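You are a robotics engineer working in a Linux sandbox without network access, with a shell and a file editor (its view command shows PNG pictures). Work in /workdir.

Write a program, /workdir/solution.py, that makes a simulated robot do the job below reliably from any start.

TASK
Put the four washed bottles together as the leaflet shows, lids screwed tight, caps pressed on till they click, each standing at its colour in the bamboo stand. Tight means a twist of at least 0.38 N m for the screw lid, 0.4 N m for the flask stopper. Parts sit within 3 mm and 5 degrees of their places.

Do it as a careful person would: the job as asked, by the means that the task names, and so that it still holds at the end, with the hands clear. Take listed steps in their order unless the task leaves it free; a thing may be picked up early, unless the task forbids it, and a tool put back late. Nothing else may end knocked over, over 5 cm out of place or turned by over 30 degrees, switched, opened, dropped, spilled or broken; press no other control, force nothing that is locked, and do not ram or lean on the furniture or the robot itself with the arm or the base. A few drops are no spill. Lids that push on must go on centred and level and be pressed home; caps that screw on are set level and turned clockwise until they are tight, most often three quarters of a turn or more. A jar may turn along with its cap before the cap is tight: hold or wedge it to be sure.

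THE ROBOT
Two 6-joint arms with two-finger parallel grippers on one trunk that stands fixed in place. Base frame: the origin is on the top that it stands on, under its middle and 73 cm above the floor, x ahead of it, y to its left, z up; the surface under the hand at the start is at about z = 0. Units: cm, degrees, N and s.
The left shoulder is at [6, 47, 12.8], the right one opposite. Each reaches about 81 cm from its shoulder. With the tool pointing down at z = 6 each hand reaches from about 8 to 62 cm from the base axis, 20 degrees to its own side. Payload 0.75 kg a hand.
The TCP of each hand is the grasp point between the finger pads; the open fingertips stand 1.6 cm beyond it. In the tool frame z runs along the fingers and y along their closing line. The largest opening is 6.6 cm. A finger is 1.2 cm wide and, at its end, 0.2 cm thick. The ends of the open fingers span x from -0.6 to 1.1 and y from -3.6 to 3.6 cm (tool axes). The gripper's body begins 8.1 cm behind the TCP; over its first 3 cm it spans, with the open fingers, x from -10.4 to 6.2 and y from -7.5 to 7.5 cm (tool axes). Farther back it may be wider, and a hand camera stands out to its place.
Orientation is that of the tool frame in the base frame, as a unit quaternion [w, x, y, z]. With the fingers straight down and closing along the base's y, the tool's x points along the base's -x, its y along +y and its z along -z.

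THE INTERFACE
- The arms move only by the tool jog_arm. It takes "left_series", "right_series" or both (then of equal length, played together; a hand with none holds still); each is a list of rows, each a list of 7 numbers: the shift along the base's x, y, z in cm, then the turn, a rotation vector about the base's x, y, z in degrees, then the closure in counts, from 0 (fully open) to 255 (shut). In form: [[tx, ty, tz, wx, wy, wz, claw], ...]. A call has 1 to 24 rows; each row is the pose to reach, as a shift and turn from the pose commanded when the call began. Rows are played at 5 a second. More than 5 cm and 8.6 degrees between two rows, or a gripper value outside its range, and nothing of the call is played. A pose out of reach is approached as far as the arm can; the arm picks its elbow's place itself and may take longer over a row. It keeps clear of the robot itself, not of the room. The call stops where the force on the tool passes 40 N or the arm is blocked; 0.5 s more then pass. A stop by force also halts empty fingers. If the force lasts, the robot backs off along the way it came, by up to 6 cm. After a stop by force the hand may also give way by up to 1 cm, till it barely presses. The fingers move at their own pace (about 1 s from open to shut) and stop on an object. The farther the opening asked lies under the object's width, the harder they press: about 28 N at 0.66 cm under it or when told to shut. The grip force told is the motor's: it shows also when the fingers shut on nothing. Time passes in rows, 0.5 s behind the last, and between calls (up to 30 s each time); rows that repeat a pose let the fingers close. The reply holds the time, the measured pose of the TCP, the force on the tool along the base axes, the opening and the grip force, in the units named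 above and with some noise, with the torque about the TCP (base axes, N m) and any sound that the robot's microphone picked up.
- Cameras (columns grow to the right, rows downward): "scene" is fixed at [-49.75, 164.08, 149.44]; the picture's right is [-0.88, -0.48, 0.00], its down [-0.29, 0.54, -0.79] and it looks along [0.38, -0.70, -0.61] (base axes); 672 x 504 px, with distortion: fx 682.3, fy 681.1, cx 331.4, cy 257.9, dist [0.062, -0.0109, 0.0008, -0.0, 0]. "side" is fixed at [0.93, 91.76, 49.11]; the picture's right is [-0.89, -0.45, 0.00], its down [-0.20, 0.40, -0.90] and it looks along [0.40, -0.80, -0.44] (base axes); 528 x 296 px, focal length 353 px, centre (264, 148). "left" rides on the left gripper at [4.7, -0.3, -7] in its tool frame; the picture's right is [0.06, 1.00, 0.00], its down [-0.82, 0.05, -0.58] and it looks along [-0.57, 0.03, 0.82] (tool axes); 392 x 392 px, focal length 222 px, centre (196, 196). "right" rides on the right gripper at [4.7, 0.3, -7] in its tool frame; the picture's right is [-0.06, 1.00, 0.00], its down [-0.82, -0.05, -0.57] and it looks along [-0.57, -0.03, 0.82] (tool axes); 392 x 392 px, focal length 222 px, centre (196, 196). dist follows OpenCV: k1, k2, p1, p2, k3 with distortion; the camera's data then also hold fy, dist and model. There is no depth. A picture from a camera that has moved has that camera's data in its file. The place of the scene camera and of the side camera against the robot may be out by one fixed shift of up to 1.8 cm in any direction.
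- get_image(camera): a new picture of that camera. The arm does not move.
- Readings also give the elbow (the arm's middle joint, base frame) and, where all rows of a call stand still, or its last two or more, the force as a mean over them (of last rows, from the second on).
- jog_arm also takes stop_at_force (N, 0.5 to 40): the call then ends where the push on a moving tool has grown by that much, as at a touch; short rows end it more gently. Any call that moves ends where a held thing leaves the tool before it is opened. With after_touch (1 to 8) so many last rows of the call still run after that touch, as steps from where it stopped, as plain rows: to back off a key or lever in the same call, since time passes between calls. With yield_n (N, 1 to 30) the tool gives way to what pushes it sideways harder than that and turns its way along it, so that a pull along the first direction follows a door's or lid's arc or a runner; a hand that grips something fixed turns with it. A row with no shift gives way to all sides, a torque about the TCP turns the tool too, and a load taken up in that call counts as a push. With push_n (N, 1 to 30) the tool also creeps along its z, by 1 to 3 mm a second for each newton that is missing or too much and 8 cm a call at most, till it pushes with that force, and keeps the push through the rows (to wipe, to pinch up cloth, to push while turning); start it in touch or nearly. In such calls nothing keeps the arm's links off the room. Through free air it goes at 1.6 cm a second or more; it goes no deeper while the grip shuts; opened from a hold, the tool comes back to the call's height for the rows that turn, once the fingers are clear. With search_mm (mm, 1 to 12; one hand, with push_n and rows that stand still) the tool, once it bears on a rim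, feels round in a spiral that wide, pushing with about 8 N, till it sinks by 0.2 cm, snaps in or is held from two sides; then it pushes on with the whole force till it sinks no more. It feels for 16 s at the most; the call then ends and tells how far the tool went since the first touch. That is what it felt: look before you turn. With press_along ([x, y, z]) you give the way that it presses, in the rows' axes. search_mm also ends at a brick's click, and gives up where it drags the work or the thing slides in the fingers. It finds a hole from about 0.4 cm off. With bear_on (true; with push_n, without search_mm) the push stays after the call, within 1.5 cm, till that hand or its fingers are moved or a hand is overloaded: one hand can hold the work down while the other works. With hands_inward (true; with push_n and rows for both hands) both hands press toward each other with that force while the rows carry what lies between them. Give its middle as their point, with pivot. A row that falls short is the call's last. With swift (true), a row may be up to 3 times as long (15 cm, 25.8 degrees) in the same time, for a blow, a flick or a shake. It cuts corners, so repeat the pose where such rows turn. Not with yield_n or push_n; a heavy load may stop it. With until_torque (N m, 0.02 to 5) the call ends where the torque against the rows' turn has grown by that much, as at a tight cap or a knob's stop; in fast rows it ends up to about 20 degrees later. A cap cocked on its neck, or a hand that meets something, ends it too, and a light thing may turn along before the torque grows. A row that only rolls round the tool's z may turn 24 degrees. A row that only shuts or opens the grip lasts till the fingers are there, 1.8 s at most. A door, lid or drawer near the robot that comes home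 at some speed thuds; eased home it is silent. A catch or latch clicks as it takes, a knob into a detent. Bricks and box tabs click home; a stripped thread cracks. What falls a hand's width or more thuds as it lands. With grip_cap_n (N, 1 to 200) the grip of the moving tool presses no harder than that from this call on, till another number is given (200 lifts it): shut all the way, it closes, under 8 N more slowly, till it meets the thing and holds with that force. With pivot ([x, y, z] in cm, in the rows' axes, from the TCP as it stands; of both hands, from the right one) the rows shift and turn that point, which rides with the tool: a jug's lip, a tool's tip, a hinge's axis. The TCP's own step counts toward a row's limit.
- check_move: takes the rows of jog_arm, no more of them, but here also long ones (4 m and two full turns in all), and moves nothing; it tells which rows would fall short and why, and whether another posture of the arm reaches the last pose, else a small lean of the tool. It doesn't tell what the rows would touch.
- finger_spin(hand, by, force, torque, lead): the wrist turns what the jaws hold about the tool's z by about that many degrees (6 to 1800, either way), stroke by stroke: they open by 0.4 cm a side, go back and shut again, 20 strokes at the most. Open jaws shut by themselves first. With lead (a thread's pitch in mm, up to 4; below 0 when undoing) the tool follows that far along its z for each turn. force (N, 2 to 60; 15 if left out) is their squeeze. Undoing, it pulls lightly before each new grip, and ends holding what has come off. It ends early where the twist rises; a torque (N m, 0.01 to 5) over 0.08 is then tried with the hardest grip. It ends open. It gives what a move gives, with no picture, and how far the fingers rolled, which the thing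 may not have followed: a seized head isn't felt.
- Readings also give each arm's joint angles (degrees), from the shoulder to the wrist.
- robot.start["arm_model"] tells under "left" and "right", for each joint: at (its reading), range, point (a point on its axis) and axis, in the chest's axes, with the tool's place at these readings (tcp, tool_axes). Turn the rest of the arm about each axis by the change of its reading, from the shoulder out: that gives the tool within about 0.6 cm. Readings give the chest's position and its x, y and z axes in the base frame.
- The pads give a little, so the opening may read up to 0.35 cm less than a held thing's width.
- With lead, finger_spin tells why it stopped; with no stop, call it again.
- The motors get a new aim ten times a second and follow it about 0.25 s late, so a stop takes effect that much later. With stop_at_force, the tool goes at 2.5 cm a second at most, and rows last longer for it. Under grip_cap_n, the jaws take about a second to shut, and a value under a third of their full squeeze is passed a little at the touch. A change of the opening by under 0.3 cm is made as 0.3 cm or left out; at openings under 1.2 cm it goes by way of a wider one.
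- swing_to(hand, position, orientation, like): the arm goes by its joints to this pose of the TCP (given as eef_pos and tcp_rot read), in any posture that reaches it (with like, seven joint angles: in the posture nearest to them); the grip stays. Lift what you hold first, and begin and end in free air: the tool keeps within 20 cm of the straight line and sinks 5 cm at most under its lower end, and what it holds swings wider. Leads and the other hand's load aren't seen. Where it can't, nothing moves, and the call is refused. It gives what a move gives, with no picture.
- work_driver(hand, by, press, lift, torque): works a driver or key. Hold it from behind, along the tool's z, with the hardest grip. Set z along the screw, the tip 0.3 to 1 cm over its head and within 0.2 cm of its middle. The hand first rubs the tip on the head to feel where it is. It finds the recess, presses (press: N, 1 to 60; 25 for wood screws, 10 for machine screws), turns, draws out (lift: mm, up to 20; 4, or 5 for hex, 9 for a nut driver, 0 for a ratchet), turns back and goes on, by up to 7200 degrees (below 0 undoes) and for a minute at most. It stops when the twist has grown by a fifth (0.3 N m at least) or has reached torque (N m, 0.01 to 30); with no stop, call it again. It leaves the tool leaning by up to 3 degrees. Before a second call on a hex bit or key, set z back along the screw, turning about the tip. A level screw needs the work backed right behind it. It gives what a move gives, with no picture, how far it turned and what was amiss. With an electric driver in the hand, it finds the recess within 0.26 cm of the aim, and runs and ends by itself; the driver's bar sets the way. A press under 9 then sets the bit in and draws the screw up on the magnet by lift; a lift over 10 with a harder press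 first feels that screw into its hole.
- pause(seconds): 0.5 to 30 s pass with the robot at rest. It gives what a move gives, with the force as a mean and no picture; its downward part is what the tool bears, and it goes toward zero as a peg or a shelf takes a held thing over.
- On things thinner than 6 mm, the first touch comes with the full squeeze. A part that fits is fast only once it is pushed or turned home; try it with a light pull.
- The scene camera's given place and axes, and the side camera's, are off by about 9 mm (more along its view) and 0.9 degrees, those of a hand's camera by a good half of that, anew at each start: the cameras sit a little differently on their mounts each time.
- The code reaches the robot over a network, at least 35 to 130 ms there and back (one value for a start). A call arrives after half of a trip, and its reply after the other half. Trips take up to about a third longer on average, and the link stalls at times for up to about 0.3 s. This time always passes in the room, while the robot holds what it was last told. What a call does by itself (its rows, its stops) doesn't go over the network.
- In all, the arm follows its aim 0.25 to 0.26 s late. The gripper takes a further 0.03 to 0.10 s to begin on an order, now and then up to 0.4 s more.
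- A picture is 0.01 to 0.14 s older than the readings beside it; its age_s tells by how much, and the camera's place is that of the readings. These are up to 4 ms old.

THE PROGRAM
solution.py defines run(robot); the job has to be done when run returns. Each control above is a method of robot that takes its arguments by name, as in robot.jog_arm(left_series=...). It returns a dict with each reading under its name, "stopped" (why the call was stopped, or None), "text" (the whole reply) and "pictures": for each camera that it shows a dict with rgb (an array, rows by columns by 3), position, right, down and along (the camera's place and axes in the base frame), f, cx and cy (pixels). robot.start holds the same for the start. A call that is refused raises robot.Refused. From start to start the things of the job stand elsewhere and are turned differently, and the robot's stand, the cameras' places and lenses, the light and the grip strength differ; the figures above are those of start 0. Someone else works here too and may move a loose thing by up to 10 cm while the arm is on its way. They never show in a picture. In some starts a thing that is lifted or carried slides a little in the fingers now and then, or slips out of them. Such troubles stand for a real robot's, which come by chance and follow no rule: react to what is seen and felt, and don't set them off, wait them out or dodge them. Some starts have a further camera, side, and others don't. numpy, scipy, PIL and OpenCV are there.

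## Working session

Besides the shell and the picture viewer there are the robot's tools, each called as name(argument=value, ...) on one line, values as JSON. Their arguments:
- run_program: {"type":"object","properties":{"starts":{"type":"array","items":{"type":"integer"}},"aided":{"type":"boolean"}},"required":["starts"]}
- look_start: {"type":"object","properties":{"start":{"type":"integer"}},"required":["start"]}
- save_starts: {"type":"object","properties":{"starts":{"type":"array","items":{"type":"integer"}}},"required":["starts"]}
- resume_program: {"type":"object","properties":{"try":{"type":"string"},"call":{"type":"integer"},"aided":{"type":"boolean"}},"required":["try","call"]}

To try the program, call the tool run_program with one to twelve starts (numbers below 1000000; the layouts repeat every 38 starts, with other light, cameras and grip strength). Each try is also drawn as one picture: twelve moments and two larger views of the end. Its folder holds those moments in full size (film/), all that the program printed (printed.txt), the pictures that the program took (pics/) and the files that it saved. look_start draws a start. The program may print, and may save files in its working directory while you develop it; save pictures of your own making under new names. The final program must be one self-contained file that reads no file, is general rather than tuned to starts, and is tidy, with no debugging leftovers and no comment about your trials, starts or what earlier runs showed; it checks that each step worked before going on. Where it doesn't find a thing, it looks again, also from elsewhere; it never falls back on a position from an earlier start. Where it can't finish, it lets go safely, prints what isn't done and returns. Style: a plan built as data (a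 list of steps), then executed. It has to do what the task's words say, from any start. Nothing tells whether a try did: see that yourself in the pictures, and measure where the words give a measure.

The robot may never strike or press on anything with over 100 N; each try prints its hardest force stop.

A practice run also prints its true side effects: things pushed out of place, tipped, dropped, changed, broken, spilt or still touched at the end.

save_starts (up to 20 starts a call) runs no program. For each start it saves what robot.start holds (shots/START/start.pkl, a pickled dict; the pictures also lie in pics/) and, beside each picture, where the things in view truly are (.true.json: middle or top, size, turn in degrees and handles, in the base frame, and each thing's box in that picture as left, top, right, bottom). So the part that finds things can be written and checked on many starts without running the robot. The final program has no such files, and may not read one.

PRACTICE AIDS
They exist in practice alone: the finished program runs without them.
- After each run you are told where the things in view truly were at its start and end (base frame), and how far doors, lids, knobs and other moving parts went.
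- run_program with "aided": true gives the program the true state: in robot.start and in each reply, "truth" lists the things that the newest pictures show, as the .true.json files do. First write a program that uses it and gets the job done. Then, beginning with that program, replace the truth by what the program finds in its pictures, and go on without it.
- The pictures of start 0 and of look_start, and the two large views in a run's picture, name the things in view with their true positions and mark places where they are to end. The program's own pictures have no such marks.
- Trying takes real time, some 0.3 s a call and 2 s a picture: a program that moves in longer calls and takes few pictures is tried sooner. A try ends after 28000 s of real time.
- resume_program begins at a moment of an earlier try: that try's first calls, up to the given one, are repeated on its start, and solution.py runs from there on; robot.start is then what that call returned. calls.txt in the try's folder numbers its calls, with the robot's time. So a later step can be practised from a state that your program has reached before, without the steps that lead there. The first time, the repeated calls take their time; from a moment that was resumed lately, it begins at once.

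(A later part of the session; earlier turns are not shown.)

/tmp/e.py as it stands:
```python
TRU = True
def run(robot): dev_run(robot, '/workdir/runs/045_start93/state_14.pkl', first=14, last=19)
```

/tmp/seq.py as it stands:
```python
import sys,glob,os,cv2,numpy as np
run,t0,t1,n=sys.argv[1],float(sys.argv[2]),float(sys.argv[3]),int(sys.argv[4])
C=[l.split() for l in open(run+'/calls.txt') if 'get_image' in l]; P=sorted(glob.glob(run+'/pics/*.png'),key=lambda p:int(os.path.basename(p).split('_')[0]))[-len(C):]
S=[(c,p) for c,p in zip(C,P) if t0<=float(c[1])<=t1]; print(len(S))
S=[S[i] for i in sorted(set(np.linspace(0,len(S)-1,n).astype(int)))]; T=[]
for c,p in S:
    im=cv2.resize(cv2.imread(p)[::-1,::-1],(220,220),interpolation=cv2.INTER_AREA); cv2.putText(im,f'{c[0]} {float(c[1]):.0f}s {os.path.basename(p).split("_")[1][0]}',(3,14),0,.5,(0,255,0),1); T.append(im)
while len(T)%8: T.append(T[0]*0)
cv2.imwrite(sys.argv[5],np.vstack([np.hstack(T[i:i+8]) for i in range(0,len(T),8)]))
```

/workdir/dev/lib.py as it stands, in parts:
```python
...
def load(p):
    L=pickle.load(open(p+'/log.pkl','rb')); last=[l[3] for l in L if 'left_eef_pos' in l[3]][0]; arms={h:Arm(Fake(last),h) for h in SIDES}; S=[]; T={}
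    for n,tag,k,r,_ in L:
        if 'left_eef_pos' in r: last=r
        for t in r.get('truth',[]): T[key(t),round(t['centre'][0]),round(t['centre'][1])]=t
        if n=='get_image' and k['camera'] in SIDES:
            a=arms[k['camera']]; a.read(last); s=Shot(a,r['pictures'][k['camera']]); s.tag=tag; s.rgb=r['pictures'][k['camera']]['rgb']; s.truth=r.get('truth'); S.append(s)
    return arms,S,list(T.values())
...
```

View /tmp/m.png

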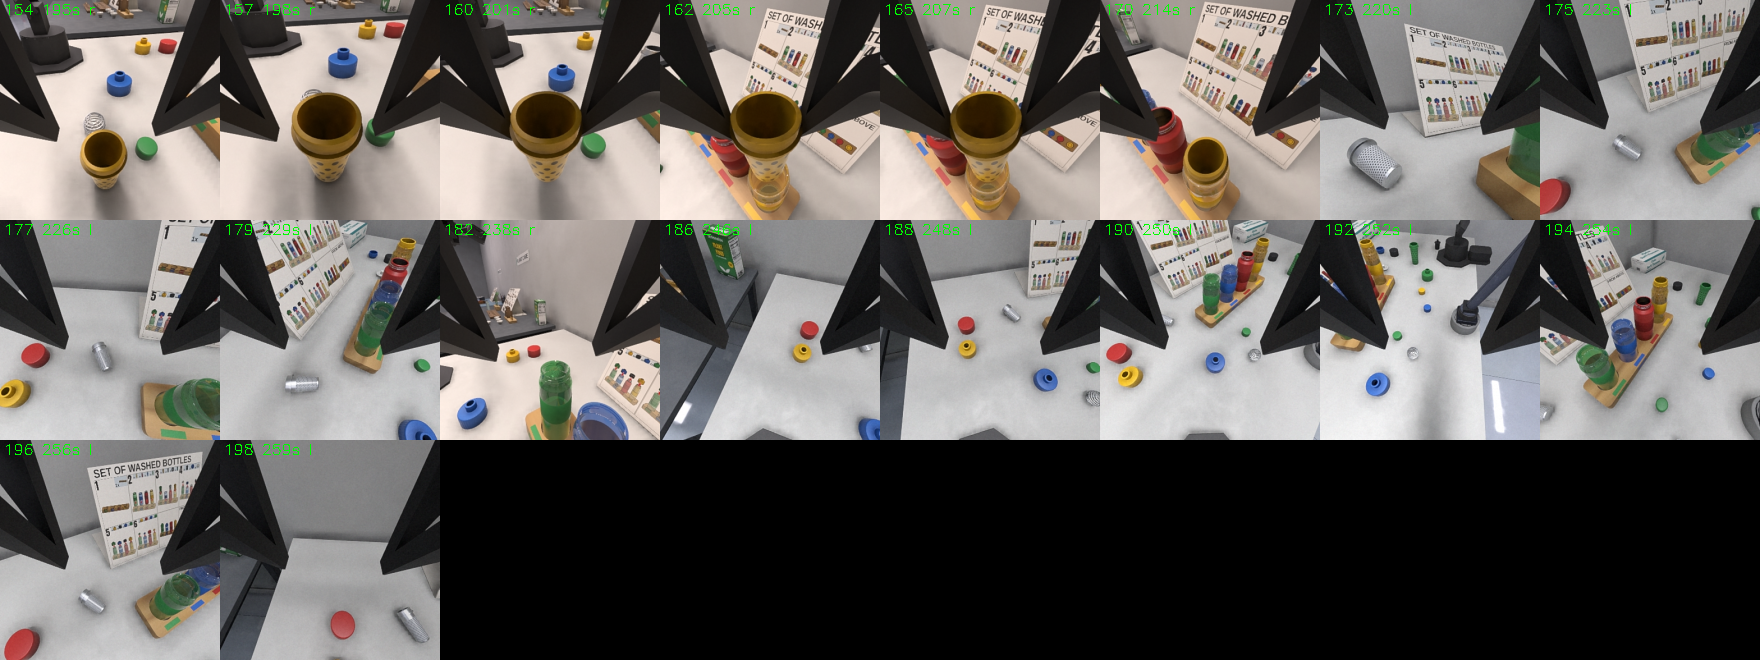

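```bash
cd /workdir; cat src/35_find.py; cat src/20_things.py
```

```text
# --------------------------------------------------------------------------- finding things

def post_points(x, y, radius, height):
    return np.vstack([ring(radius, z, 12, x, y)[0] for z in (0, height)])


def hull_points(thing, margin=0.35):
    shape = thing.shape
    if isinstance(shape, StandShape):
        return thing.to_world([(x * 18.9, y * 5.1, z) for x in (-1, 1) for y in (-1, 1) for z in (0, 3.6)])
    return thing.to_world(np.vstack([ring(r + margin, z + margin * (z > 0), 12)[0] for r, z in shape.outer]))


def unexplained(shot, bodies):
    """The pixels that neither the fingers nor any of these convex bodies (sets of points) cover."""
    mask = shot.free.copy()
    for points in bodies:
        ahead = (points - shot.eye) @ shot.axes[:, 2] > 1
        if ahead.any():
            pixels = np.clip(shot.pixels(points), -5000, 5000)
            cv2.fillConvexPoly(mask, cv2.convexHull(pixels.astype(np.int32)), 0)
    return cv2.erode(mask, np.ones((3, 3), np.uint8))


def colour_template(shape):
    """Points (across, towards the eye, along the axis) that lie within a shape's outline, and just beyond it."""
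    heights = np.linspace(0, shape.height, 2 * int(shape.height / 4.5) + 5)[1::2]
    inside = [(x * r, y * r, z) for z, r in zip(heights, shape.radius_at(heights))
              for x, y in ((-.7, 0), (.7, 0), (0, .8))]
    top = shape.outer[shape.outer[:, 0] > 0.6 * shape.radius][-1]
    inside += [(x * top[0], -0.65 * top[0], top[1]) for x in (-0.35, 0.35)]
    beyond = shape.radius + 0.8
    outside = [(way * beyond, 0, z) for z in heights for way in (-1, 1)]
    outside += [(x * beyond, y * (beyond + 0.2), z) for x in (-0.3, 0.3) for y, z in ((-1, shape.height), (1, 0))]
    return np.array(inside), np.array(outside)


def likeness(views, thing, places):
    """For each place, how far the thing's colour fills its outline and ends there (up to 1), and each view's say."""
    templates, axis, scores, says = colour_template(thing.shape), thing.axes[:, 2], [], []
    for shot, mask in views:
        across = unit(np.cross(axis, shot.eye - places))
        frames = np.stack([across, np.cross(across, axis), np.broadcast_to(axis, across.shape)], 1)
        means, shares = [], []
        for template in templates:
            points = places[:, None] + template @ frames
            pixels = shot.pixels(points)
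            seen = sample(mask, pixels) * ((points - shot.eye) @ shot.axes[:, 2] > 2)
            means.append((sample(shot.tints[thing.colour], pixels) / 255 * seen).sum(1) / np.maximum(seen.sum(1), 1))
            shares.append(seen.mean(1))
        scores.append(means[0] - means[1])
        says.append(shares[0] ** 2 * shares[1] * np.minimum(1, 40 / np.linalg.norm(places - shot.eye, axis=1)) ** 3)
    scores, says = np.array(scores), np.array(says)
    return (scores * says).sum(0) / (says.sum(0) + 0.05), says


def coloured_places(views, thing, places):
    """Those of the shifts of a thing with which its middle would show its colour in the views that see it."""
    points, total, count = places + thing.middle(), 0, 0.01
    for shot, mask in views:
        pixels = shot.pixels(points)
        seen = sample(mask, pixels) * ((points - shot.eye) @ shot.axes[:, 2] > 2)
        tint = cv2.dilate(shot.tints[thing.colour], np.ones((5, 5), np.uint8))
        total, count = total + sample(tint, pixels) / 255 * seen, count + seen
    return places[total / count > 0.4]


def turn_onto_edges(shot, thing, others):
    """Turns and shifts a lying thing on the table to fit a picture. Returns how well its edges then match."""
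    fit([shot], thing, others, np.vstack([np.eye(6)[:2] / 2, thing.swings(5, 2)]), reaches=(6, 4, 3, 2))
    return lock(shot, [thing], others, 0.2)


def best_place(views, thing, places, others, fallen=False):
    """The thing as it most likely stands (or lies) among these places, and how well it fits (0.3 and more is good)."""
    postures = [replace(thing, at=np.zeros(3), axes=np.eye(3))]
    if fallen:
        postures = [thing.laid(yaw, propped) for propped in (0, 9, 18) for yaw in range(0, 360, 6)]
    places, best = coloured_places(views, postures[0], places), (None, 0.0)
    if not len(places):
        return best
    scores, says = map(np.array, zip(*[likeness(views, posture, places + posture.at) for posture in postures]))
    for _ in range(12 if fallen else 4):
        way, index = np.unravel_index(scores.argmax(), scores.shape)
        if scores[way, index] < 0.15:
            break
        posture, say = postures[way], says[way, :, index]
        chosen = [k for k in np.argsort(-say)[:5] if say[k] > 0.15 * say.max()]
        probes = [replace(posture, at=posture.at + places[index]) for _ in chosen]
        matches = [lock(views[k][0], [probe], others, 1.5) for k, probe in zip(chosen, probes)]
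        if fallen:
            matches = [turn_onto_edges(views[k][0], probe, others) for k, probe in zip(chosen, probes)]
            found = probes[np.argmax(matches * say[chosen])]
        else:
            found = replace(posture, at=np.average([probe.at for probe in probes], 0, say[chosen]))
        quality = math.sqrt(scores[way, index]) * np.average(matches, 0, say[chosen])
        best = max(best, (found, quality), key=lambda pair: pair[1])
        alike = [(np.abs(other.axes[:, 2] - posture.axes[:, 2]) < [0.4, 0.4, 0.05]).all() for other in postures]
        scores[np.ix_(alike, np.linalg.norm(places - places[index], axis=1) < 2.5)] = 0
    return best


def point_cloud(shots):
    """Printed and other distinct spots that two pictures share."""
    sift, matcher, features, cloud = cv2.SIFT_create(900), cv2.BFMatcher(), [], [np.zeros((0, 3))]
    for shot in shots:
        spots, looks = sift.detectAndCompute(np.clip(shot.image.mean(2) * 170, 0, 255).astype(np.uint8), shot.free)
        if len(spots) < 5:
            continue
        rays = unit(shot.rays(np.array([spot.pt for spot in spots]) - 0.25))
        for eye, other_rays, other_looks in features:
            base = shot.eye - eye
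            if 5 < np.linalg.norm(base) < 35:
                pairs = np.array([(a.queryIdx, a.trainIdx) for a, b in matcher.knnMatch(looks, other_looks, k=2)
                                  if a.distance < 0.8 * b.distance], int).reshape(-1, 2)
                mine, theirs = rays[pairs[:, 0]], other_rays[pairs[:, 1]]
                normal = np.cross(mine, theirs)
                square = np.maximum((normal ** 2).sum(1), 1e-9)
                near, far = ((np.cross(-base, ray) * normal).sum(1) / square for ray in (theirs, mine))
                meet = np.abs(normal @ base) < 0.008 * near * np.sqrt(square)
                good = meet & (square > 0.02) & (near > 10) & (far > 10)
                cloud.append((shot.eye + mine * near[:, None])[good])
        features.append((shot.eye, rays, looks))
    return np.vstack(cloud)


def find_leaflet(cloud, stand, rng):
    """The middle of the leaflet's lower edge and its axes (x pointing behind it), from its printed spots."""
    points = cloud[(cloud[:, 2] > 3) & (cloud[:, 2] < 30) & (cloud[:, 0] > stand.at[0])]
    if len(points) < 30:
        return None
    triples = points[rng.integers(len(points), size=(500, 3))]
    normals = unit(np.cross(triples[:, 1] - triples[:, 0], triples[:, 2] - triples[:, 0]))
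    near = (np.abs(normals @ points.T - (normals * triples[:, 0]).sum(1)[:, None]) < 0.4) & normals.any(1)[:, None]
    points = points[near[near.sum(1).argmax()]]
    middle = points.mean(0)
    normal = np.linalg.svd(points - middle, full_matrices=False)[2][2]
    behind = unit(normal * [1, 1, 0]) * np.sign(normal[0])
    along = np.cross(UP, behind)
    slope = np.cross(normal, along)
    foot = middle - slope * middle[2] / slope[2]
    return foot + along * np.percentile((points - foot) @ along, [1, 99]).mean(), np.c_[behind, along, UP]
# --------------------------------------------------------------------------- the things and their shapes

def ring(radius, height, count, x=0.0, y=0.0):
    """Points and tangents of a level circle."""
    angle = (np.arange(count) + 0.5) * 2 * np.pi / count
    cos, sin = np.cos(angle), np.sin(angle)
    return np.c_[x + radius * cos, y + radius * sin, np.full(count, height)], np.c_[-sin, cos, np.zeros(count)]


def stroke(a, b, count, margin=0.15):
    """Points and tangents of a straight edge."""
    a, b = np.array(a, float), np.array(b, float)
    return a + (b - a) * np.linspace(margin, 1 - margin, count)[:, None], np.tile(unit(b - a), (count, 1))


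def joined(edges):
    return np.vstack([edge[0] for edge in edges]), np.vstack([edge[1] for edge in edges])


class Turned:
    """A solid of revolution: its outer profile and bore as (radius, height), and the circles that show."""

    def __init__(self, outer, bore=(), rings=(), grip=0.0):
        self.outer, self.bore, self.rings = np.array(outer, float), np.array(bore, float), list(rings)
        self.radius, self.height = self.outer.max(0)
        self.grip = grip  # how far down the fingertips reach when they take it
        self.width = self.width_at(grip + 0.4)

    def radius_at(self, height):
        return np.interp(height, self.outer[:, 1] + 1e-6 * np.arange(len(self.outer)), self.outer[:, 0], 0, 0)

    def width_at(self, height):
        """What the fingers meet when the middle of their pads is at this height."""
        return 2 * self.radius_at(np.linspace(height - 0.5, height + 0.6, 20)).max()

    def outline(self, eye, spacing):
        edges = [ring(r, z, int(np.clip(2 * np.pi * r / spacing, 10, 56))) for r, z in self.rings]
        bearing, away = math.atan2(eye[1], eye[0]), math.hypot(eye[0], eye[1])
        for (r0, z0), (r1, z1) in zip(self.outer, self.outer[1:]):
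            if z1 - z0 > max(0.45, 0.7 * abs(r1 - r0)):
                cosine = (r0 + (r1 - r0) / (z1 - z0) * (eye[2] - z0)) / max(away, 1e-6)
                count = int(np.clip((z1 - z0) * away / np.linalg.norm(eye - [0, 0, z0]) / spacing, 1, 14))
                for angle in bearing + np.array([-1, 1]) * math.acos(cosine) if abs(cosine) < 0.97 else ():
                    cos, sin = math.cos(angle), math.sin(angle)
                    edges.append(stroke([r0 * cos, r0 * sin, z0], [r1 * cos, r1 * sin, z1], count, 0.5 / count))
        return joined(edges)

    def hides(self, points, eye, margin):
        """Whether the solid, grown by margin, lies between these points and the eye."""
        ray = eye - points
        square = np.maximum((ray[:, :2] ** 2).sum(1), 1e-9)
        middle = -(points[:, :2] * ray[:, :2]).sum(1) / square
        beyond = (points[:, :2] ** 2).sum(1) - (self.radius + abs(margin)) ** 2
        half = np.sqrt(np.maximum(middle ** 2 - beyond / square, 0))
        rise = np.where(np.abs(ray[:, 2]) < 1e-6, 1e-6, ray[:, 2])
        ends = np.sort(np.c_[(-margin - points[:, 2]) / rise, (self.height + margin - points[:, 2]) / rise], 1)
        first = np.maximum(np.maximum(middle - half, ends[:, 0]), 0)
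        last = np.minimum(np.minimum(middle + half, ends[:, 1]), 1)
        probe = points[:, None] + np.linspace(first, last, 26).T[:, 1:-1, None] * ray[:, None]
        radius, height = np.hypot(probe[..., 0], probe[..., 1]), np.clip(probe[..., 2], 1e-3, self.height - 1e-3)
        solid = radius < np.minimum(self.radius_at(height - 0.02 * (margin < 0)), self.radius_at(height)) + margin
        if len(self.bore) and margin < 0:
            solid &= radius > np.interp(height, self.bore[:, 1], self.bore[:, 0], -1) - margin
        return solid.any(1) & (last > first)


class StandShape:
    """The bamboo stand; x runs along it from the green hole to the yellow one."""
    HALF = np.array([18.5, 4.7])
    radius, height = 19.1, 3.4
    FLOOR, MARK_Y = 0.8, -3.745
    HOLES = {"green": (-13.5, 2.915), "blue": (-4.5, 3.015), "red": (4.5, 3.015), "yellow": (13.5, 2.815)}

    def hole(self, colour):
        return np.array([self.HOLES[colour][0], 0.31, self.FLOOR])

    def outline(self, eye, spacing):
        (length, width), top, edges = self.HALF, self.height, []
        for x, radius in self.HOLES.values():
            edges.append(ring(radius, top, 36, x, 0.31))
            points, tangents = ring(radius, 0.87, 22, x, 0.31)
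            mouth = points + (eye - points) * (top - 0.87) / max(eye[2] - 0.87, 3)
            seen = np.hypot(mouth[:, 0] - x, mouth[:, 1] - 0.31) < radius - 0.5
            edges.append((points[seen], tangents[seen]))
            for way in (-1, 1):
                y = self.MARK_Y + 0.54 * way
                edges.append(stroke((x - 2.195, y, top), (x + 2.195, y, top), 5))
                edges.append(stroke((x + 2.195 * way, -4.285, top), (x + 2.195 * way, -3.205, top), 2, 0.35))
        for way in (-1, 1):
            edges.append(stroke((-length, way * width, top), (length, way * width, top), 26, 0.06))
            edges.append(stroke((way * length, -width, top), (way * length, width, top), 8, 0.2))
        return joined(edges)

    def hides(self, points, eye, margin):
        if margin < 0:
            return np.zeros(len(points), bool)
        part = np.clip((self.height + margin - points[:, 2]) / np.maximum(eye[2] - points[:, 2], 1e-3), 0, 1)
        probe = points[:, None] + (part[:, None] * np.linspace(0, 1, 6))[..., None] * (eye - points)[:, None]
        return (np.abs(probe[..., :2]) < self.HALF + margin).all(-1).any(1) & (part > 0)


def bottle(radius, height, neck, bore):
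    """A bottle with a band round its middle, gripped by its neck."""
    band, shoulder = radius + 0.04, height - 2.28
    return Turned([(radius - 0.2, 0), (radius, 0.2), (radius, 6.9), (band, 6.9), (band, 11.1), (radius, 11.1),
                   (radius, shoulder), (neck, height - 1.65), (neck, height)], [(bore, 0.4), (bore, height)],
                  [(neck, height), (bore, height), (band, 6.9), (band, 11.1), (radius - 0.05, 0.05),
                   (radius - 0.02, shoulder)], grip=height - 1.3)


def basket(radius, height, foot, taper):
    """A tapered cup that hangs by its flange, and is gripped by it."""
    collar, bore, body, flange = radius - 0.26, radius - 0.55, radius - 0.35, height - 1.2
    return Turned([(foot, 0), (body, taper), (body, flange), (radius, flange), (radius, height - 1),
                   (collar, height - 1), (collar, height)], [(foot - 0.3, 0.3), (bore, taper), (bore, height)],
                  [(collar, height), (bore, height), (radius, height - 1), (radius, flange), (foot, 0)],
                  grip=max(flange - 0.7, 0.85))


def plug(radius, height, body, foot):
    """An insert with a flat top, gripped by its knob."""
    flange, top = height - 1.6, height - 1.4
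    return Turned([(foot, 0), (body, 0.6), (body, flange), (radius, flange), (radius, top), (0.6, top), (0.6, height)],
                  (), [(0.57, height - 0.03), (radius, top), (radius, flange), (foot, 0)], grip=height - 1.15)


def lid(radius, height):
    top = height - 1.52
    return Turned([(radius, 0), (radius, top - 0.06), (radius - 0.06, top), (1.11, top), (1.11, height)],
                  [(0.79, 0), (0.79, height)],
                  [(1.11, height), (0.79, height), (radius - 0.02, top - 0.02), (radius, 0)], grip=0.6)


class Cap(Turned):
    """A cylinder with a rounded top edge, of which only the far side shows as an outline."""

    def __init__(self, radius, height, rounding, grip):
        outer = [(radius, 0), (radius, height - rounding), (radius - rounding, height)]
        super().__init__(outer, (), [(radius, 0)], grip)
        self.rounding = rounding

    def outline(self, eye, spacing):
        count = int(np.clip(7 * self.radius / spacing, 12, 56))
        rim, tangents = ring(self.radius - self.rounding, self.height - self.rounding, count)
        normals = unit(np.cross(tangents, eye - rim))
        far = normals[:, 2] > 0
        return joined([super().outline(eye, spacing), ((rim + self.rounding * normals)[far], tangents[far])])


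class Ball(Turned):
    def __init__(self, radius, height):
        angles = np.radians([19, 50, 75, 105, 130, 161])
        outer = np.c_[radius * np.sin(angles), (height / 2 - radius * np.cos(angles)).clip(0, height)]
        super().__init__(outer, grip=0.9)

    def outline(self, eye, spacing):
        middle = self.height / 2 * UP
        away, way = np.linalg.norm(eye - middle), unit(eye - middle)
        across = unit(np.cross(way, [0.01, 0, 1]))
        frame, sunk = np.array([across, np.cross(way, across), way]), self.radius ** 2 / away
        count = int(np.clip(12 / spacing, 12, 48))
        points, tangents = ring(math.sqrt(self.radius ** 2 - sunk ** 2) + 0.01, sunk, count)
        return middle + points @ frame, tangents @ frame


# name: colour, shape
PARTS = {
    "tea flask": ("red", bottle(2.9, 16.5, 2.1, 1.9)),
    "mixer bottle": ("blue", bottle(2.9, 15.0, 2.5, 2.25)),
    "infuser bottle": ("green", bottle(2.8, 16.0, 2.4, 2.15)),
    "filter bottle": ("yellow", bottle(2.7, 17.0, 2.3, 2.05)),
    "fruit basket": ("green", basket(2.35, 9.7, 1.68, 6.5)),
    "filter holder": ("yellow", basket(2.25, 8.2, 1.52, 5.5)),
    "blue lid": ("blue", lid(2.9, 4.4)),
    "green lid": ("green", lid(2.8, 4.6)),
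    "yellow lid": ("yellow", lid(2.7, 4.6)),
    "red cup": ("red", Cap(2.9, 3.5, 0.35, 1.0)),
    "strainer": ("blue", basket(2.45, 2.6, 1.75, 0.6)),
    "blue cap": ("blue", Cap(1.55, 1.9, 0.33, 0.5)),
    "green cap": ("green", Cap(1.55, 1.9, 0.33, 0.5)),
    "yellow cap": ("yellow", Cap(1.55, 1.9, 0.33, 0.5)),
    "stopper": ("black", Cap(2.5, 2.9, 0.15, 0.6)),
    "carbon filter": ("black", plug(1.9, 5.2, 1.5, 1.25)),
    "tea basket": ("plain", basket(2.05, 7.2, 1.35, 4.8)),
    "pip sieve": ("plain", plug(2.1, 2.5, 1.6, 1.38)),
    "wire ball": ("plain", Ball(1.9, 3.6)),
}


@dataclass(eq=False)
class Thing:
    name: str
    colour: str
    shape: object
    at: np.ndarray = None  # the middle of its foot; None until it is found
    axes: np.ndarray = field(default_factory=lambda: np.eye(3))
    base: "Thing" = None  # what it has been put on or into

    def bottle(self):
        """The lowest part of the stack that it belongs to."""
        return self.base.bottle() if self.base and self.base.base else self

    def top(self):
        return self.to_world([0, 0, self.shape.height])

    def middle(self):
        return self.to_world([0, 0, self.shape.height / 2])

    def stands(self):
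        return self.axes[2, 2] > 0.7

    def laid(self, yaw, propped=0):
        """The same thing lying with its middle over the origin, its top towards yaw and raised by some degrees."""
        (radius, height), half, slope = self.shape.outer.T, self.shape.height / 2, np.arange(-15, 45)
        angles = np.radians(slope)
        rises = (np.outer(np.cos(angles), radius) - np.outer(np.sin(angles), height - half)).max(1)
        rest = rises[:31].argmin() + propped
        axes = about(2, yaw) @ about(1, 90 - slope[rest])
        return replace(self, at=rises[rest] * UP - half * axes[:, 2], axes=axes)

    def swings(self, yaw, pitch):
        """The turns, as rows for a fit, that a thing is free to make while it lies."""
        return np.array([[0, 0, 0, 0, 0, yaw], [0, 0, 0, *unit(np.cross(self.axes[:, 2], UP)) * pitch]])

    def to_world(self, points):
        return np.asarray(points) @ self.axes.T + self.at

    def to_own(self, points):
        return (np.asarray(points) - self.at) @ self.axes

    def shift(self, step, pivot):
        """Moves it by a shift and a turn (six numbers) about pivot."""
        turn = spin(step[3:])
        self.at, self.axes = pivot + turn @ (self.at - pivot) + step[:3], turn @ self.axes
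```

```bash
cd /workdir; python3 /tmp/seq.py runs/047_start110 125 195 16 /tmp/m.png; awk '$2>150 && $2<222' runs/047_start110/calls.txt | tr '\n' ';'; ls runs/047_start110/film; python3 - <<'E'
import cv2,glob,numpy as np
F=sorted(glob.glob('/workdir/runs/047_start110/film/*'))
T=[cv2.imread(f) for f in F[3:6]]; print([t.shape for t in T])
h,w=T[0].shape[:2]
cv2.imwrite('/tmp/m2.png',np.hstack([cv2.resize(t[int(h*.3):int(h*.95),int(w*.1):int(w*.75)],None,fx=1.3,fy=1.3) for t in T]))
E
```

```text
14
115 151.6 s jog_arm;116 152.5 s jog_arm;117 153.5 s jog_arm;118 154.2 s jog_arm;119 154.3 s get_image;120 155.2 s jog_arm;121 156.0 s jog_arm;122 156.8 s jog_arm;123 157.5 s jog_arm;124 158.3 s jog_arm;125 159.7 s jog_arm;126 161.1 s jog_arm;127 162.3 s jog_arm;128 163.8 s jog_arm;129 164.0 s get_image;130 168.7 s jog_arm;131 171.9 s jog_arm;132 172.0 s get_image;133 173.2 s jog_arm;134 174.4 s jog_arm;135 174.5 s get_image;136 176.3 s jog_arm;137 177.6 s jog_arm;138 177.7 s get_image;139 180.4 s jog_arm;140 180.5 s get_image;141 182.2 s jog_arm;142 183.2 s jog_arm;143 183.2 s get_image;144 184.1 s jog_arm;145 184.9 s jog_arm;146 185.6 s jog_arm;147 186.5 s jog_arm;148 187.9 s jog_arm;149 189.3 s jog_arm;150 190.3 s jog_arm;151 191.9 s jog_arm;152 192.0 s get_image;153 195.2 s jog_arm;154 195.2 s get_image;155 196.5 s jog_arm;156 197.9 s jog_arm;157 198.0 s get_image;158 199.8 s jog_arm;159 201.1 s jog_arm;160 201.2 s get_image;161 204.8 s jog_arm;162 204.9 s get_image;163 205.9 s jog_arm;164 206.9 s jog_arm;165 207.0 s get_image;166 208.5 s jog_arm;167 210.7 s jog_arm;168 211.8 s jog_arm;169 213.4 s jog_arm;170 213.5 s get_image;171 216.8 s jog_arm;172 220.1 s jog_arm;173 220.2 s get_image;00_0s.png
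01_37s.png
02_78s.png
03_115s.png
04_160s.png
05_220s.png
06_273s.png
07_389s.png
08_565s.png
09_711s.png
10_840s.png
11_949s.png
[(400, 640, 3), (400, 640, 3), (400, 640, 3)]
```

View /tmp/m.png

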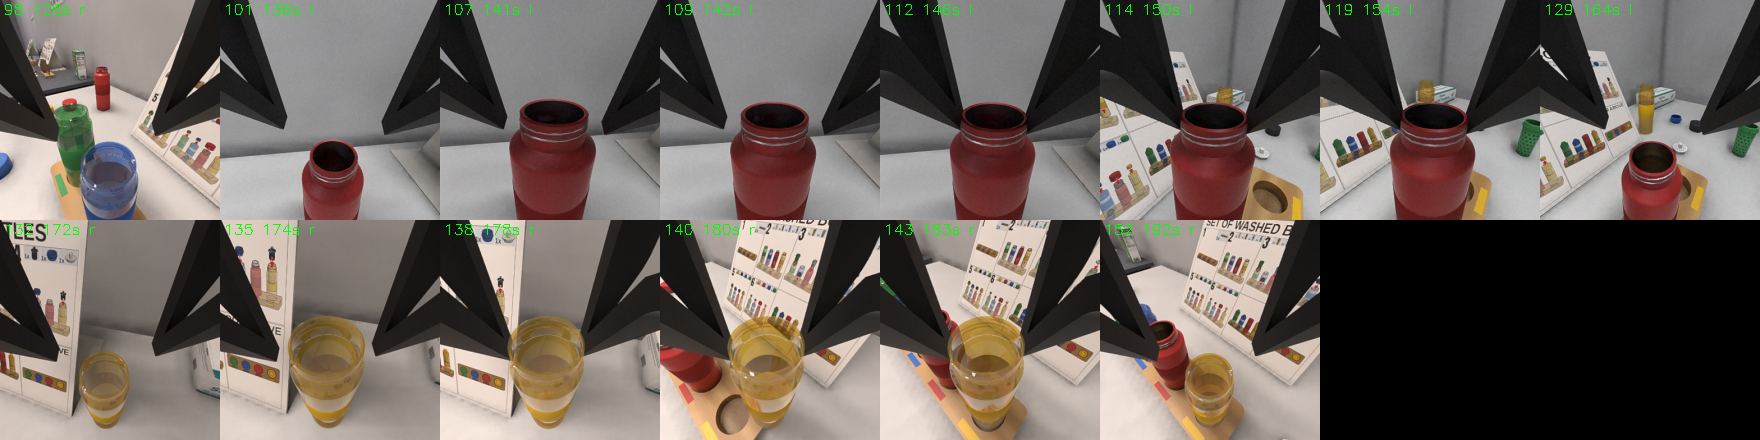

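View /tmp/m2.png

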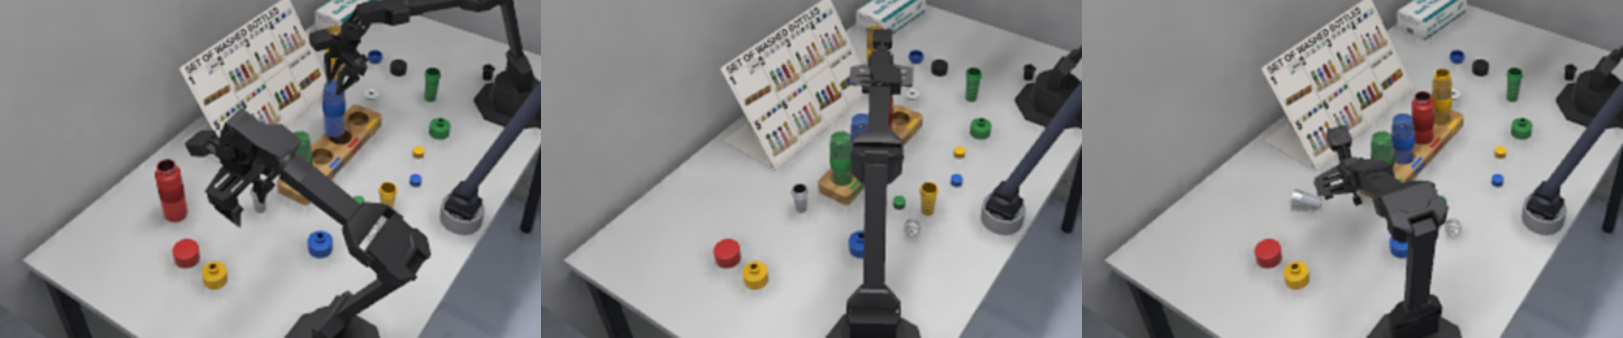

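```bash
cd /workdir; python3 - <<'E'
import json,glob,os,numpy as np
run='runs/047_start110'
C=[l.split() for l in open(run+'/calls.txt') if 'get_image' in l]; P=sorted(glob.glob(run+'/pics/*.png'),key=lambda p:int(os.path.basename(p).split('_')[0]))[-len(C):]
for c,p in zip(C,P):
    if 150<float(c[1])<232:
        j=json.load(open(p[:-4]+'.json')); print(c[:2],os.path.basename(p),{k:np.round(v,2).tolist() for k,v in j.items() if k in('position','along','right')})
print(j)
E
cat dev/mk.sh; ls dev; cat dev/wrap.py | head -150
```

```text
['119', '154.3'] 142_left.png {'position': [33.07, 0.6, 24.46], 'right': [0.83, 0.55, 0.02], 'along': [0.52, -0.77, -0.38]}
['129', '164.0'] 153_left.png {'position': [32.46, 1.82, 25.91], 'right': [0.83, 0.55, 0.02], 'along': [0.52, -0.77, -0.38]}
['132', '172.0'] 157_right.png {'position': [50.23, -32.75, 28.62], 'right': [-0.29, 0.96, 0.01], 'along': [0.67, 0.22, -0.71]}
['135', '174.5'] 160_right.png {'position': [50.56, -32.44, 23.48], 'right': [-0.29, 0.96, 0.02], 'along': [0.67, 0.22, -0.71]}
['138', '177.7'] 164_right.png {'position': [50.56, -32.47, 26.54], 'right': [-0.29, 0.96, 0.02], 'along': [0.67, 0.22, -0.71]}
['140', '180.5'] 166_right.png {'position': [38.03, -22.66, 28.52], 'right': [-0.71, 0.71, 0.02], 'along': [0.48, 0.51, -0.71]}
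['143', '183.2'] 169_right.png {'position': [33.5, -18.49, 27.38], 'right': [-0.7, 0.71, 0.02], 'along': [0.49, 0.51, -0.7]}
['152', '192.0'] 179_right.png {'position': [32.91, -18.89, 29.86], 'right': [-0.7, 0.71, 0.02], 'along': [0.49, 0.51, -0.7]}
['154', '195.2'] 181_right.png {'position': [14.61, 1.86, 18.96], 'right': [-0.98, 0.19, 0.01], 'along': [0.12, 0.69, -0.71]}
['157', '198.0'] 185_right.png {'position': [14.39, 2.29, 13.91], 'right': [-0.98, 0.19, 0.02], 'along': [0.12, 0.69, -0.72]}
['160', '201.2'] 188_right.png {'position': [14.32, 2.36, 17.17], 'right': [-0.98, 0.19, 0.01], 'along': [0.13, 0.69, -0.71]}
['162', '204.9'] 190_right.png {'position': [33.54, -18.41, 33.59], 'right': [-0.71, 0.7, 0.02], 'along': [0.48, 0.51, -0.71]}
['165', '207.0'] 193_right.png {'position': [33.34, -18.6, 32.22], 'right': [-0.71, 0.71, 0.01], 'along': [0.49, 0.51, -0.71]}
['170', '213.5'] 199_right.png {'position': [33.01, -18.9, 30.98], 'right': [-0.7, 0.71, 0.01], 'along': [0.51, 0.51, -0.7]}
['173', '220.2'] 203_left.png {'position': [32.74, 29.17, 13.91], 'right': [0.53, 0.85, 0.0], 'along': [0.82, -0.51, -0.25]}
['175', '223.1'] 205_left.png {'position': [36.22, 27.26, 33.8], 'right': [0.5, 0.87, 0.04], 'along': [0.52, -0.27, -0.81]}
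['177', '225.6'] 207_left.png {'position': [35.0, 23.12, 33.56], 'right': [-0.09, 1.0, 0.03], 'along': [0.6, 0.08, -0.8]}
['179', '229.4'] 209_left.png {'position': [39.42, 30.04, 33.85], 'right': [0.9, 0.43, 0.04], 'along': [0.27, -0.49, -0.83]}
{'position': [39.42, 30.04, 33.85], 'right': [0.8997, 0.4346, 0.0396], 'down': [0.3401, -0.7552, 0.5603], 'along': [0.2735, -0.4908, -0.8273], 'f': 222.3, 'cx': 196.0, 'cy': 196.0, 'age_s': 0.121}
cd /workdir; cat src/*.py dev/wrap.py /tmp/e.py > solution.py; python3 -m pyflakes solution.py 2>/dev/null | head; python3 -c "import ast;ast.parse(open('solution.py').read())"
amb.py
base.py
cal1.pkl
cal2.pkl
cal2.py
cu.py
data.py
e_drop.py
ends.py
final.py
final_v1.py
final_v2.py
final_v3.py
fing.py
fitk.py
harness.py
insp.py
lib.py
lidyaw.py
mk.sh
montage.py
moved.py
nt.sh
off.py
plot.py
pres.py
rayerr.py
rec.py
rect.py
relerr.py
shapes.py
shfit.py
show.py
stiff.py
tcal.py
tfind.py
tleaf.py
tour.py
tw.py
v2.py
verdict.py
vis0.py
w2.pkl
wrap.py


# ---- development wrapper
import sys, pickle as _pk, time as _time, os as _os, traceback as _tb


TRU = False


class Rec:
    def __init__(s, robot, n=0):
        s._r = robot; s.start = robot.start; s.Refused = robot.Refused; s.n = n; s.t = robot.start.get('t', 0); s.truth = None; s.last = robot.start; s.f = open('log.txt', 'w')
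    def __getattr__(s, name):
        def call(**k):
            r = getattr(s._r, name)(**k); s.n += 1
            if 'truth' in r:
                s.truth = r['truth']
                if name == 'get_image':
                    with open('truth.txt', 'a') as f: f.write(repr((s.n, [(t['name'], t.get('centre'), t.get('size'), t.get('tilt'), t.get('yaw')) for t in s.truth])) + '\n')
            if 't' in r:
                s.t = r['t']; s.last = r; h = 'right' if 'right_series' in k else 'left'
                extra = [l for l in r['text'].split('\n') if not re.match(r'(t:|left|right|chest|truth)', l) and l.strip()]
                s.f.write(f"{s.n} t{s.t} {name} {h} rows {len(k.get(h + '_series', []))} { {a: b for a, b in k.items() if 'series' not in a} } p {r[h + '_eef_pos']} F {r[h + '_contact_force']} T {r[h + '_torque']} w {r[h + '_gripper_width']} {r['stopped']} {' '.join(extra)[:300]}\n"); s.f.flush()
                if r['stopped'] or 'heard' in r['text']: print('   !', s.n, str(r['stopped'])[:70], '' if r['stopped'] else ' '.join(extra)[:160], file=_out)
            return r
        return call


def _fmt(w):
    if isinstance(w, np.ndarray): return '[' + ' '.join(f'{x:.2f}' for x in w) + ']'
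    if isinstance(w, (float, np.floating)): return f'{w:.2f}'
    return str(w)


def _match(job, probe):
    c = probe.to_world([0, 0, probe.shape.height / 2])
    L = [t for t in job.robot.truth or [] if 'centre' in t and abs(t['size'][2] - probe.shape.height) < .25 and (probe.name == 'stand' or abs(t['size'][0] - 2 * probe.shape.radius) < .25) and np.linalg.norm(t['centre'] - c) < 4]
    return (min(L, key=lambda t: np.linalg.norm(t['centre'] - c)) if L else None), c


def _true(job, probe):
    t, c = _match(job, probe)
    return f"| true {_fmt(t['centre'] - c)} tilt {t['tilt']} yaw {t['yaw']}" if t else ''


def _note(self, *words):
    if words[0] == 'TROUBLE' and not isinstance(words[1], Trouble): print(_tb.format_exc()[-500:])
    if words[0] == 'T': return tru(self, *words[1:]) if TRU else None
    if len(words) > 2 and isinstance(words[-2], Shot):
        shot, probe = words[-2:]; words = words[:-2]
        im = cv2.resize((255 * np.clip(shot.image[..., ::-1] * .75, 0, 1) ** .8).astype(np.uint8), None, fx=1.5, fy=1.5, interpolation=cv2.INTER_CUBIC)
        others = [] if words[0] == 'held' else [t for t in self.room.things if t.at is not None and t.name != probe.name]
        for u in shot.pixels(visible_outline(shot, probe, others)[0]): cv2.circle(im, tuple(((u + .5) * 1.5).astype(int)), 1, (255, 0, 255), -1)
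        _os.makedirs('dbg', exist_ok=True); cv2.imwrite(f'dbg/{self.robot.n:04d}_{words[0]}.jpg', im[::-1, ::-1])
        arm = [a for a in self.arms if a.model is shot.model][0]
        _pk.dump(dict(n=self.robot.n, side=arm.side, q=shot.q, width=shot.width, error=arm.model.error, name=probe.name, held=arm.held and (arm.held.thing.name, arm.held.at, arm.held.axes, arm.held.share),
                      things={t.name: (t.at, t.axes, t.base and t.base.name) for t in self.room.things}, truth=self.robot.truth), open(f'dbg/{self.robot.n:04d}_{words[0]}.pkl', 'wb'))
        words += (_true(self, probe),)
    print(f'{self.robot.n:4d} {self.robot.t:6.1f}', *map(_fmt, words), file=_out, flush=True)


Workplace.note = _note


def dump(job, tag):
    S = dict(n=job.robot.n, arms=[(a.model.error, a.claw, a.lag, a.held and (a.held.thing.name, a.held.at, a.held.axes)) for a in job.arms],
             things={t.name: (t.at, t.axes, t.base and t.base.name) for t in job.room.things}, room=(job.room.leaflet, job.room.clutter, job.room.span), pos=job.robot.last['left_eef_pos'] + job.robot.last['right_eef_pos'], t=job.robot.t)
    _pk.dump(S, open(f'state_{tag}.pkl', 'wb')); print('== state', tag, 'call', job.robot.n, 'cpu', round(_time.process_time()), file=_out, flush=True)


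def restore(job, S):
    T = {t.name: t for t in job.room.things}
    for n, (at, axes, base) in S['things'].items(): T[n].at, T[n].axes, T[n].base = at, axes, base and T[base]
    for a, (e, c, lag, held) in zip(job.arms, S['arms']):
        a.model.error, a.claw, a.lag, a.lag_known = e, c, lag, True
        if held: a.held = Hold(T[held[0]], held[1], held[2], T[held[0]].shape.width)
    job.room.leaflet, job.room.clutter, job.room.span = S['room']


def dev_job(robot, state=None):
    global _out
    _out = open('notes.txt', 'w'); cv2.setNumThreads(1)
    if state:
        S = _pk.load(open(state, 'rb')); robot.start = robot.pause(seconds=.5); job = Job(Rec(robot, S['n'] + 1)); restore(job, S); return job
    return Job(Rec(robot))


def tru(job, arm, part):
    job.robot.get_image(camera=arm.side); out = []
    for p in (part, part.bottle(), job.stand):
        t, c = _match(job, p); out.append(f"{p.name[:6]} {t['centre']} y{t['yaw']:.0f} t{t['tilt']}" if t else '-')
    job.note('  t', ' | '.join(out))


def dev_run(robot, state=None, first=0, last=99):
    job = dev_job(robot, state); tag = 'b' if state else ''
    try:
        if not state: job.survey(); dump(job, '00')
        for i, step in list(enumerate(PLAN))[first:last]:
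            job.note('STEP', step.part); job.carry_out(step); dump(job, f'{i + 1:02d}' + tag)
        if last == 99: job.finish(); print('ALL DONE', job.robot.n, round(job.robot.t), 'cpu', round(_time.process_time()))
    except Exception: print(job.robot.n, _tb.format_exc()[-(60 if isinstance(sys.exc_info()[1], Trouble) else 400):]); dump(job, 'x'); [job.robot.get_image(camera=c) for c in ('left', 'right', 'scene')]
```

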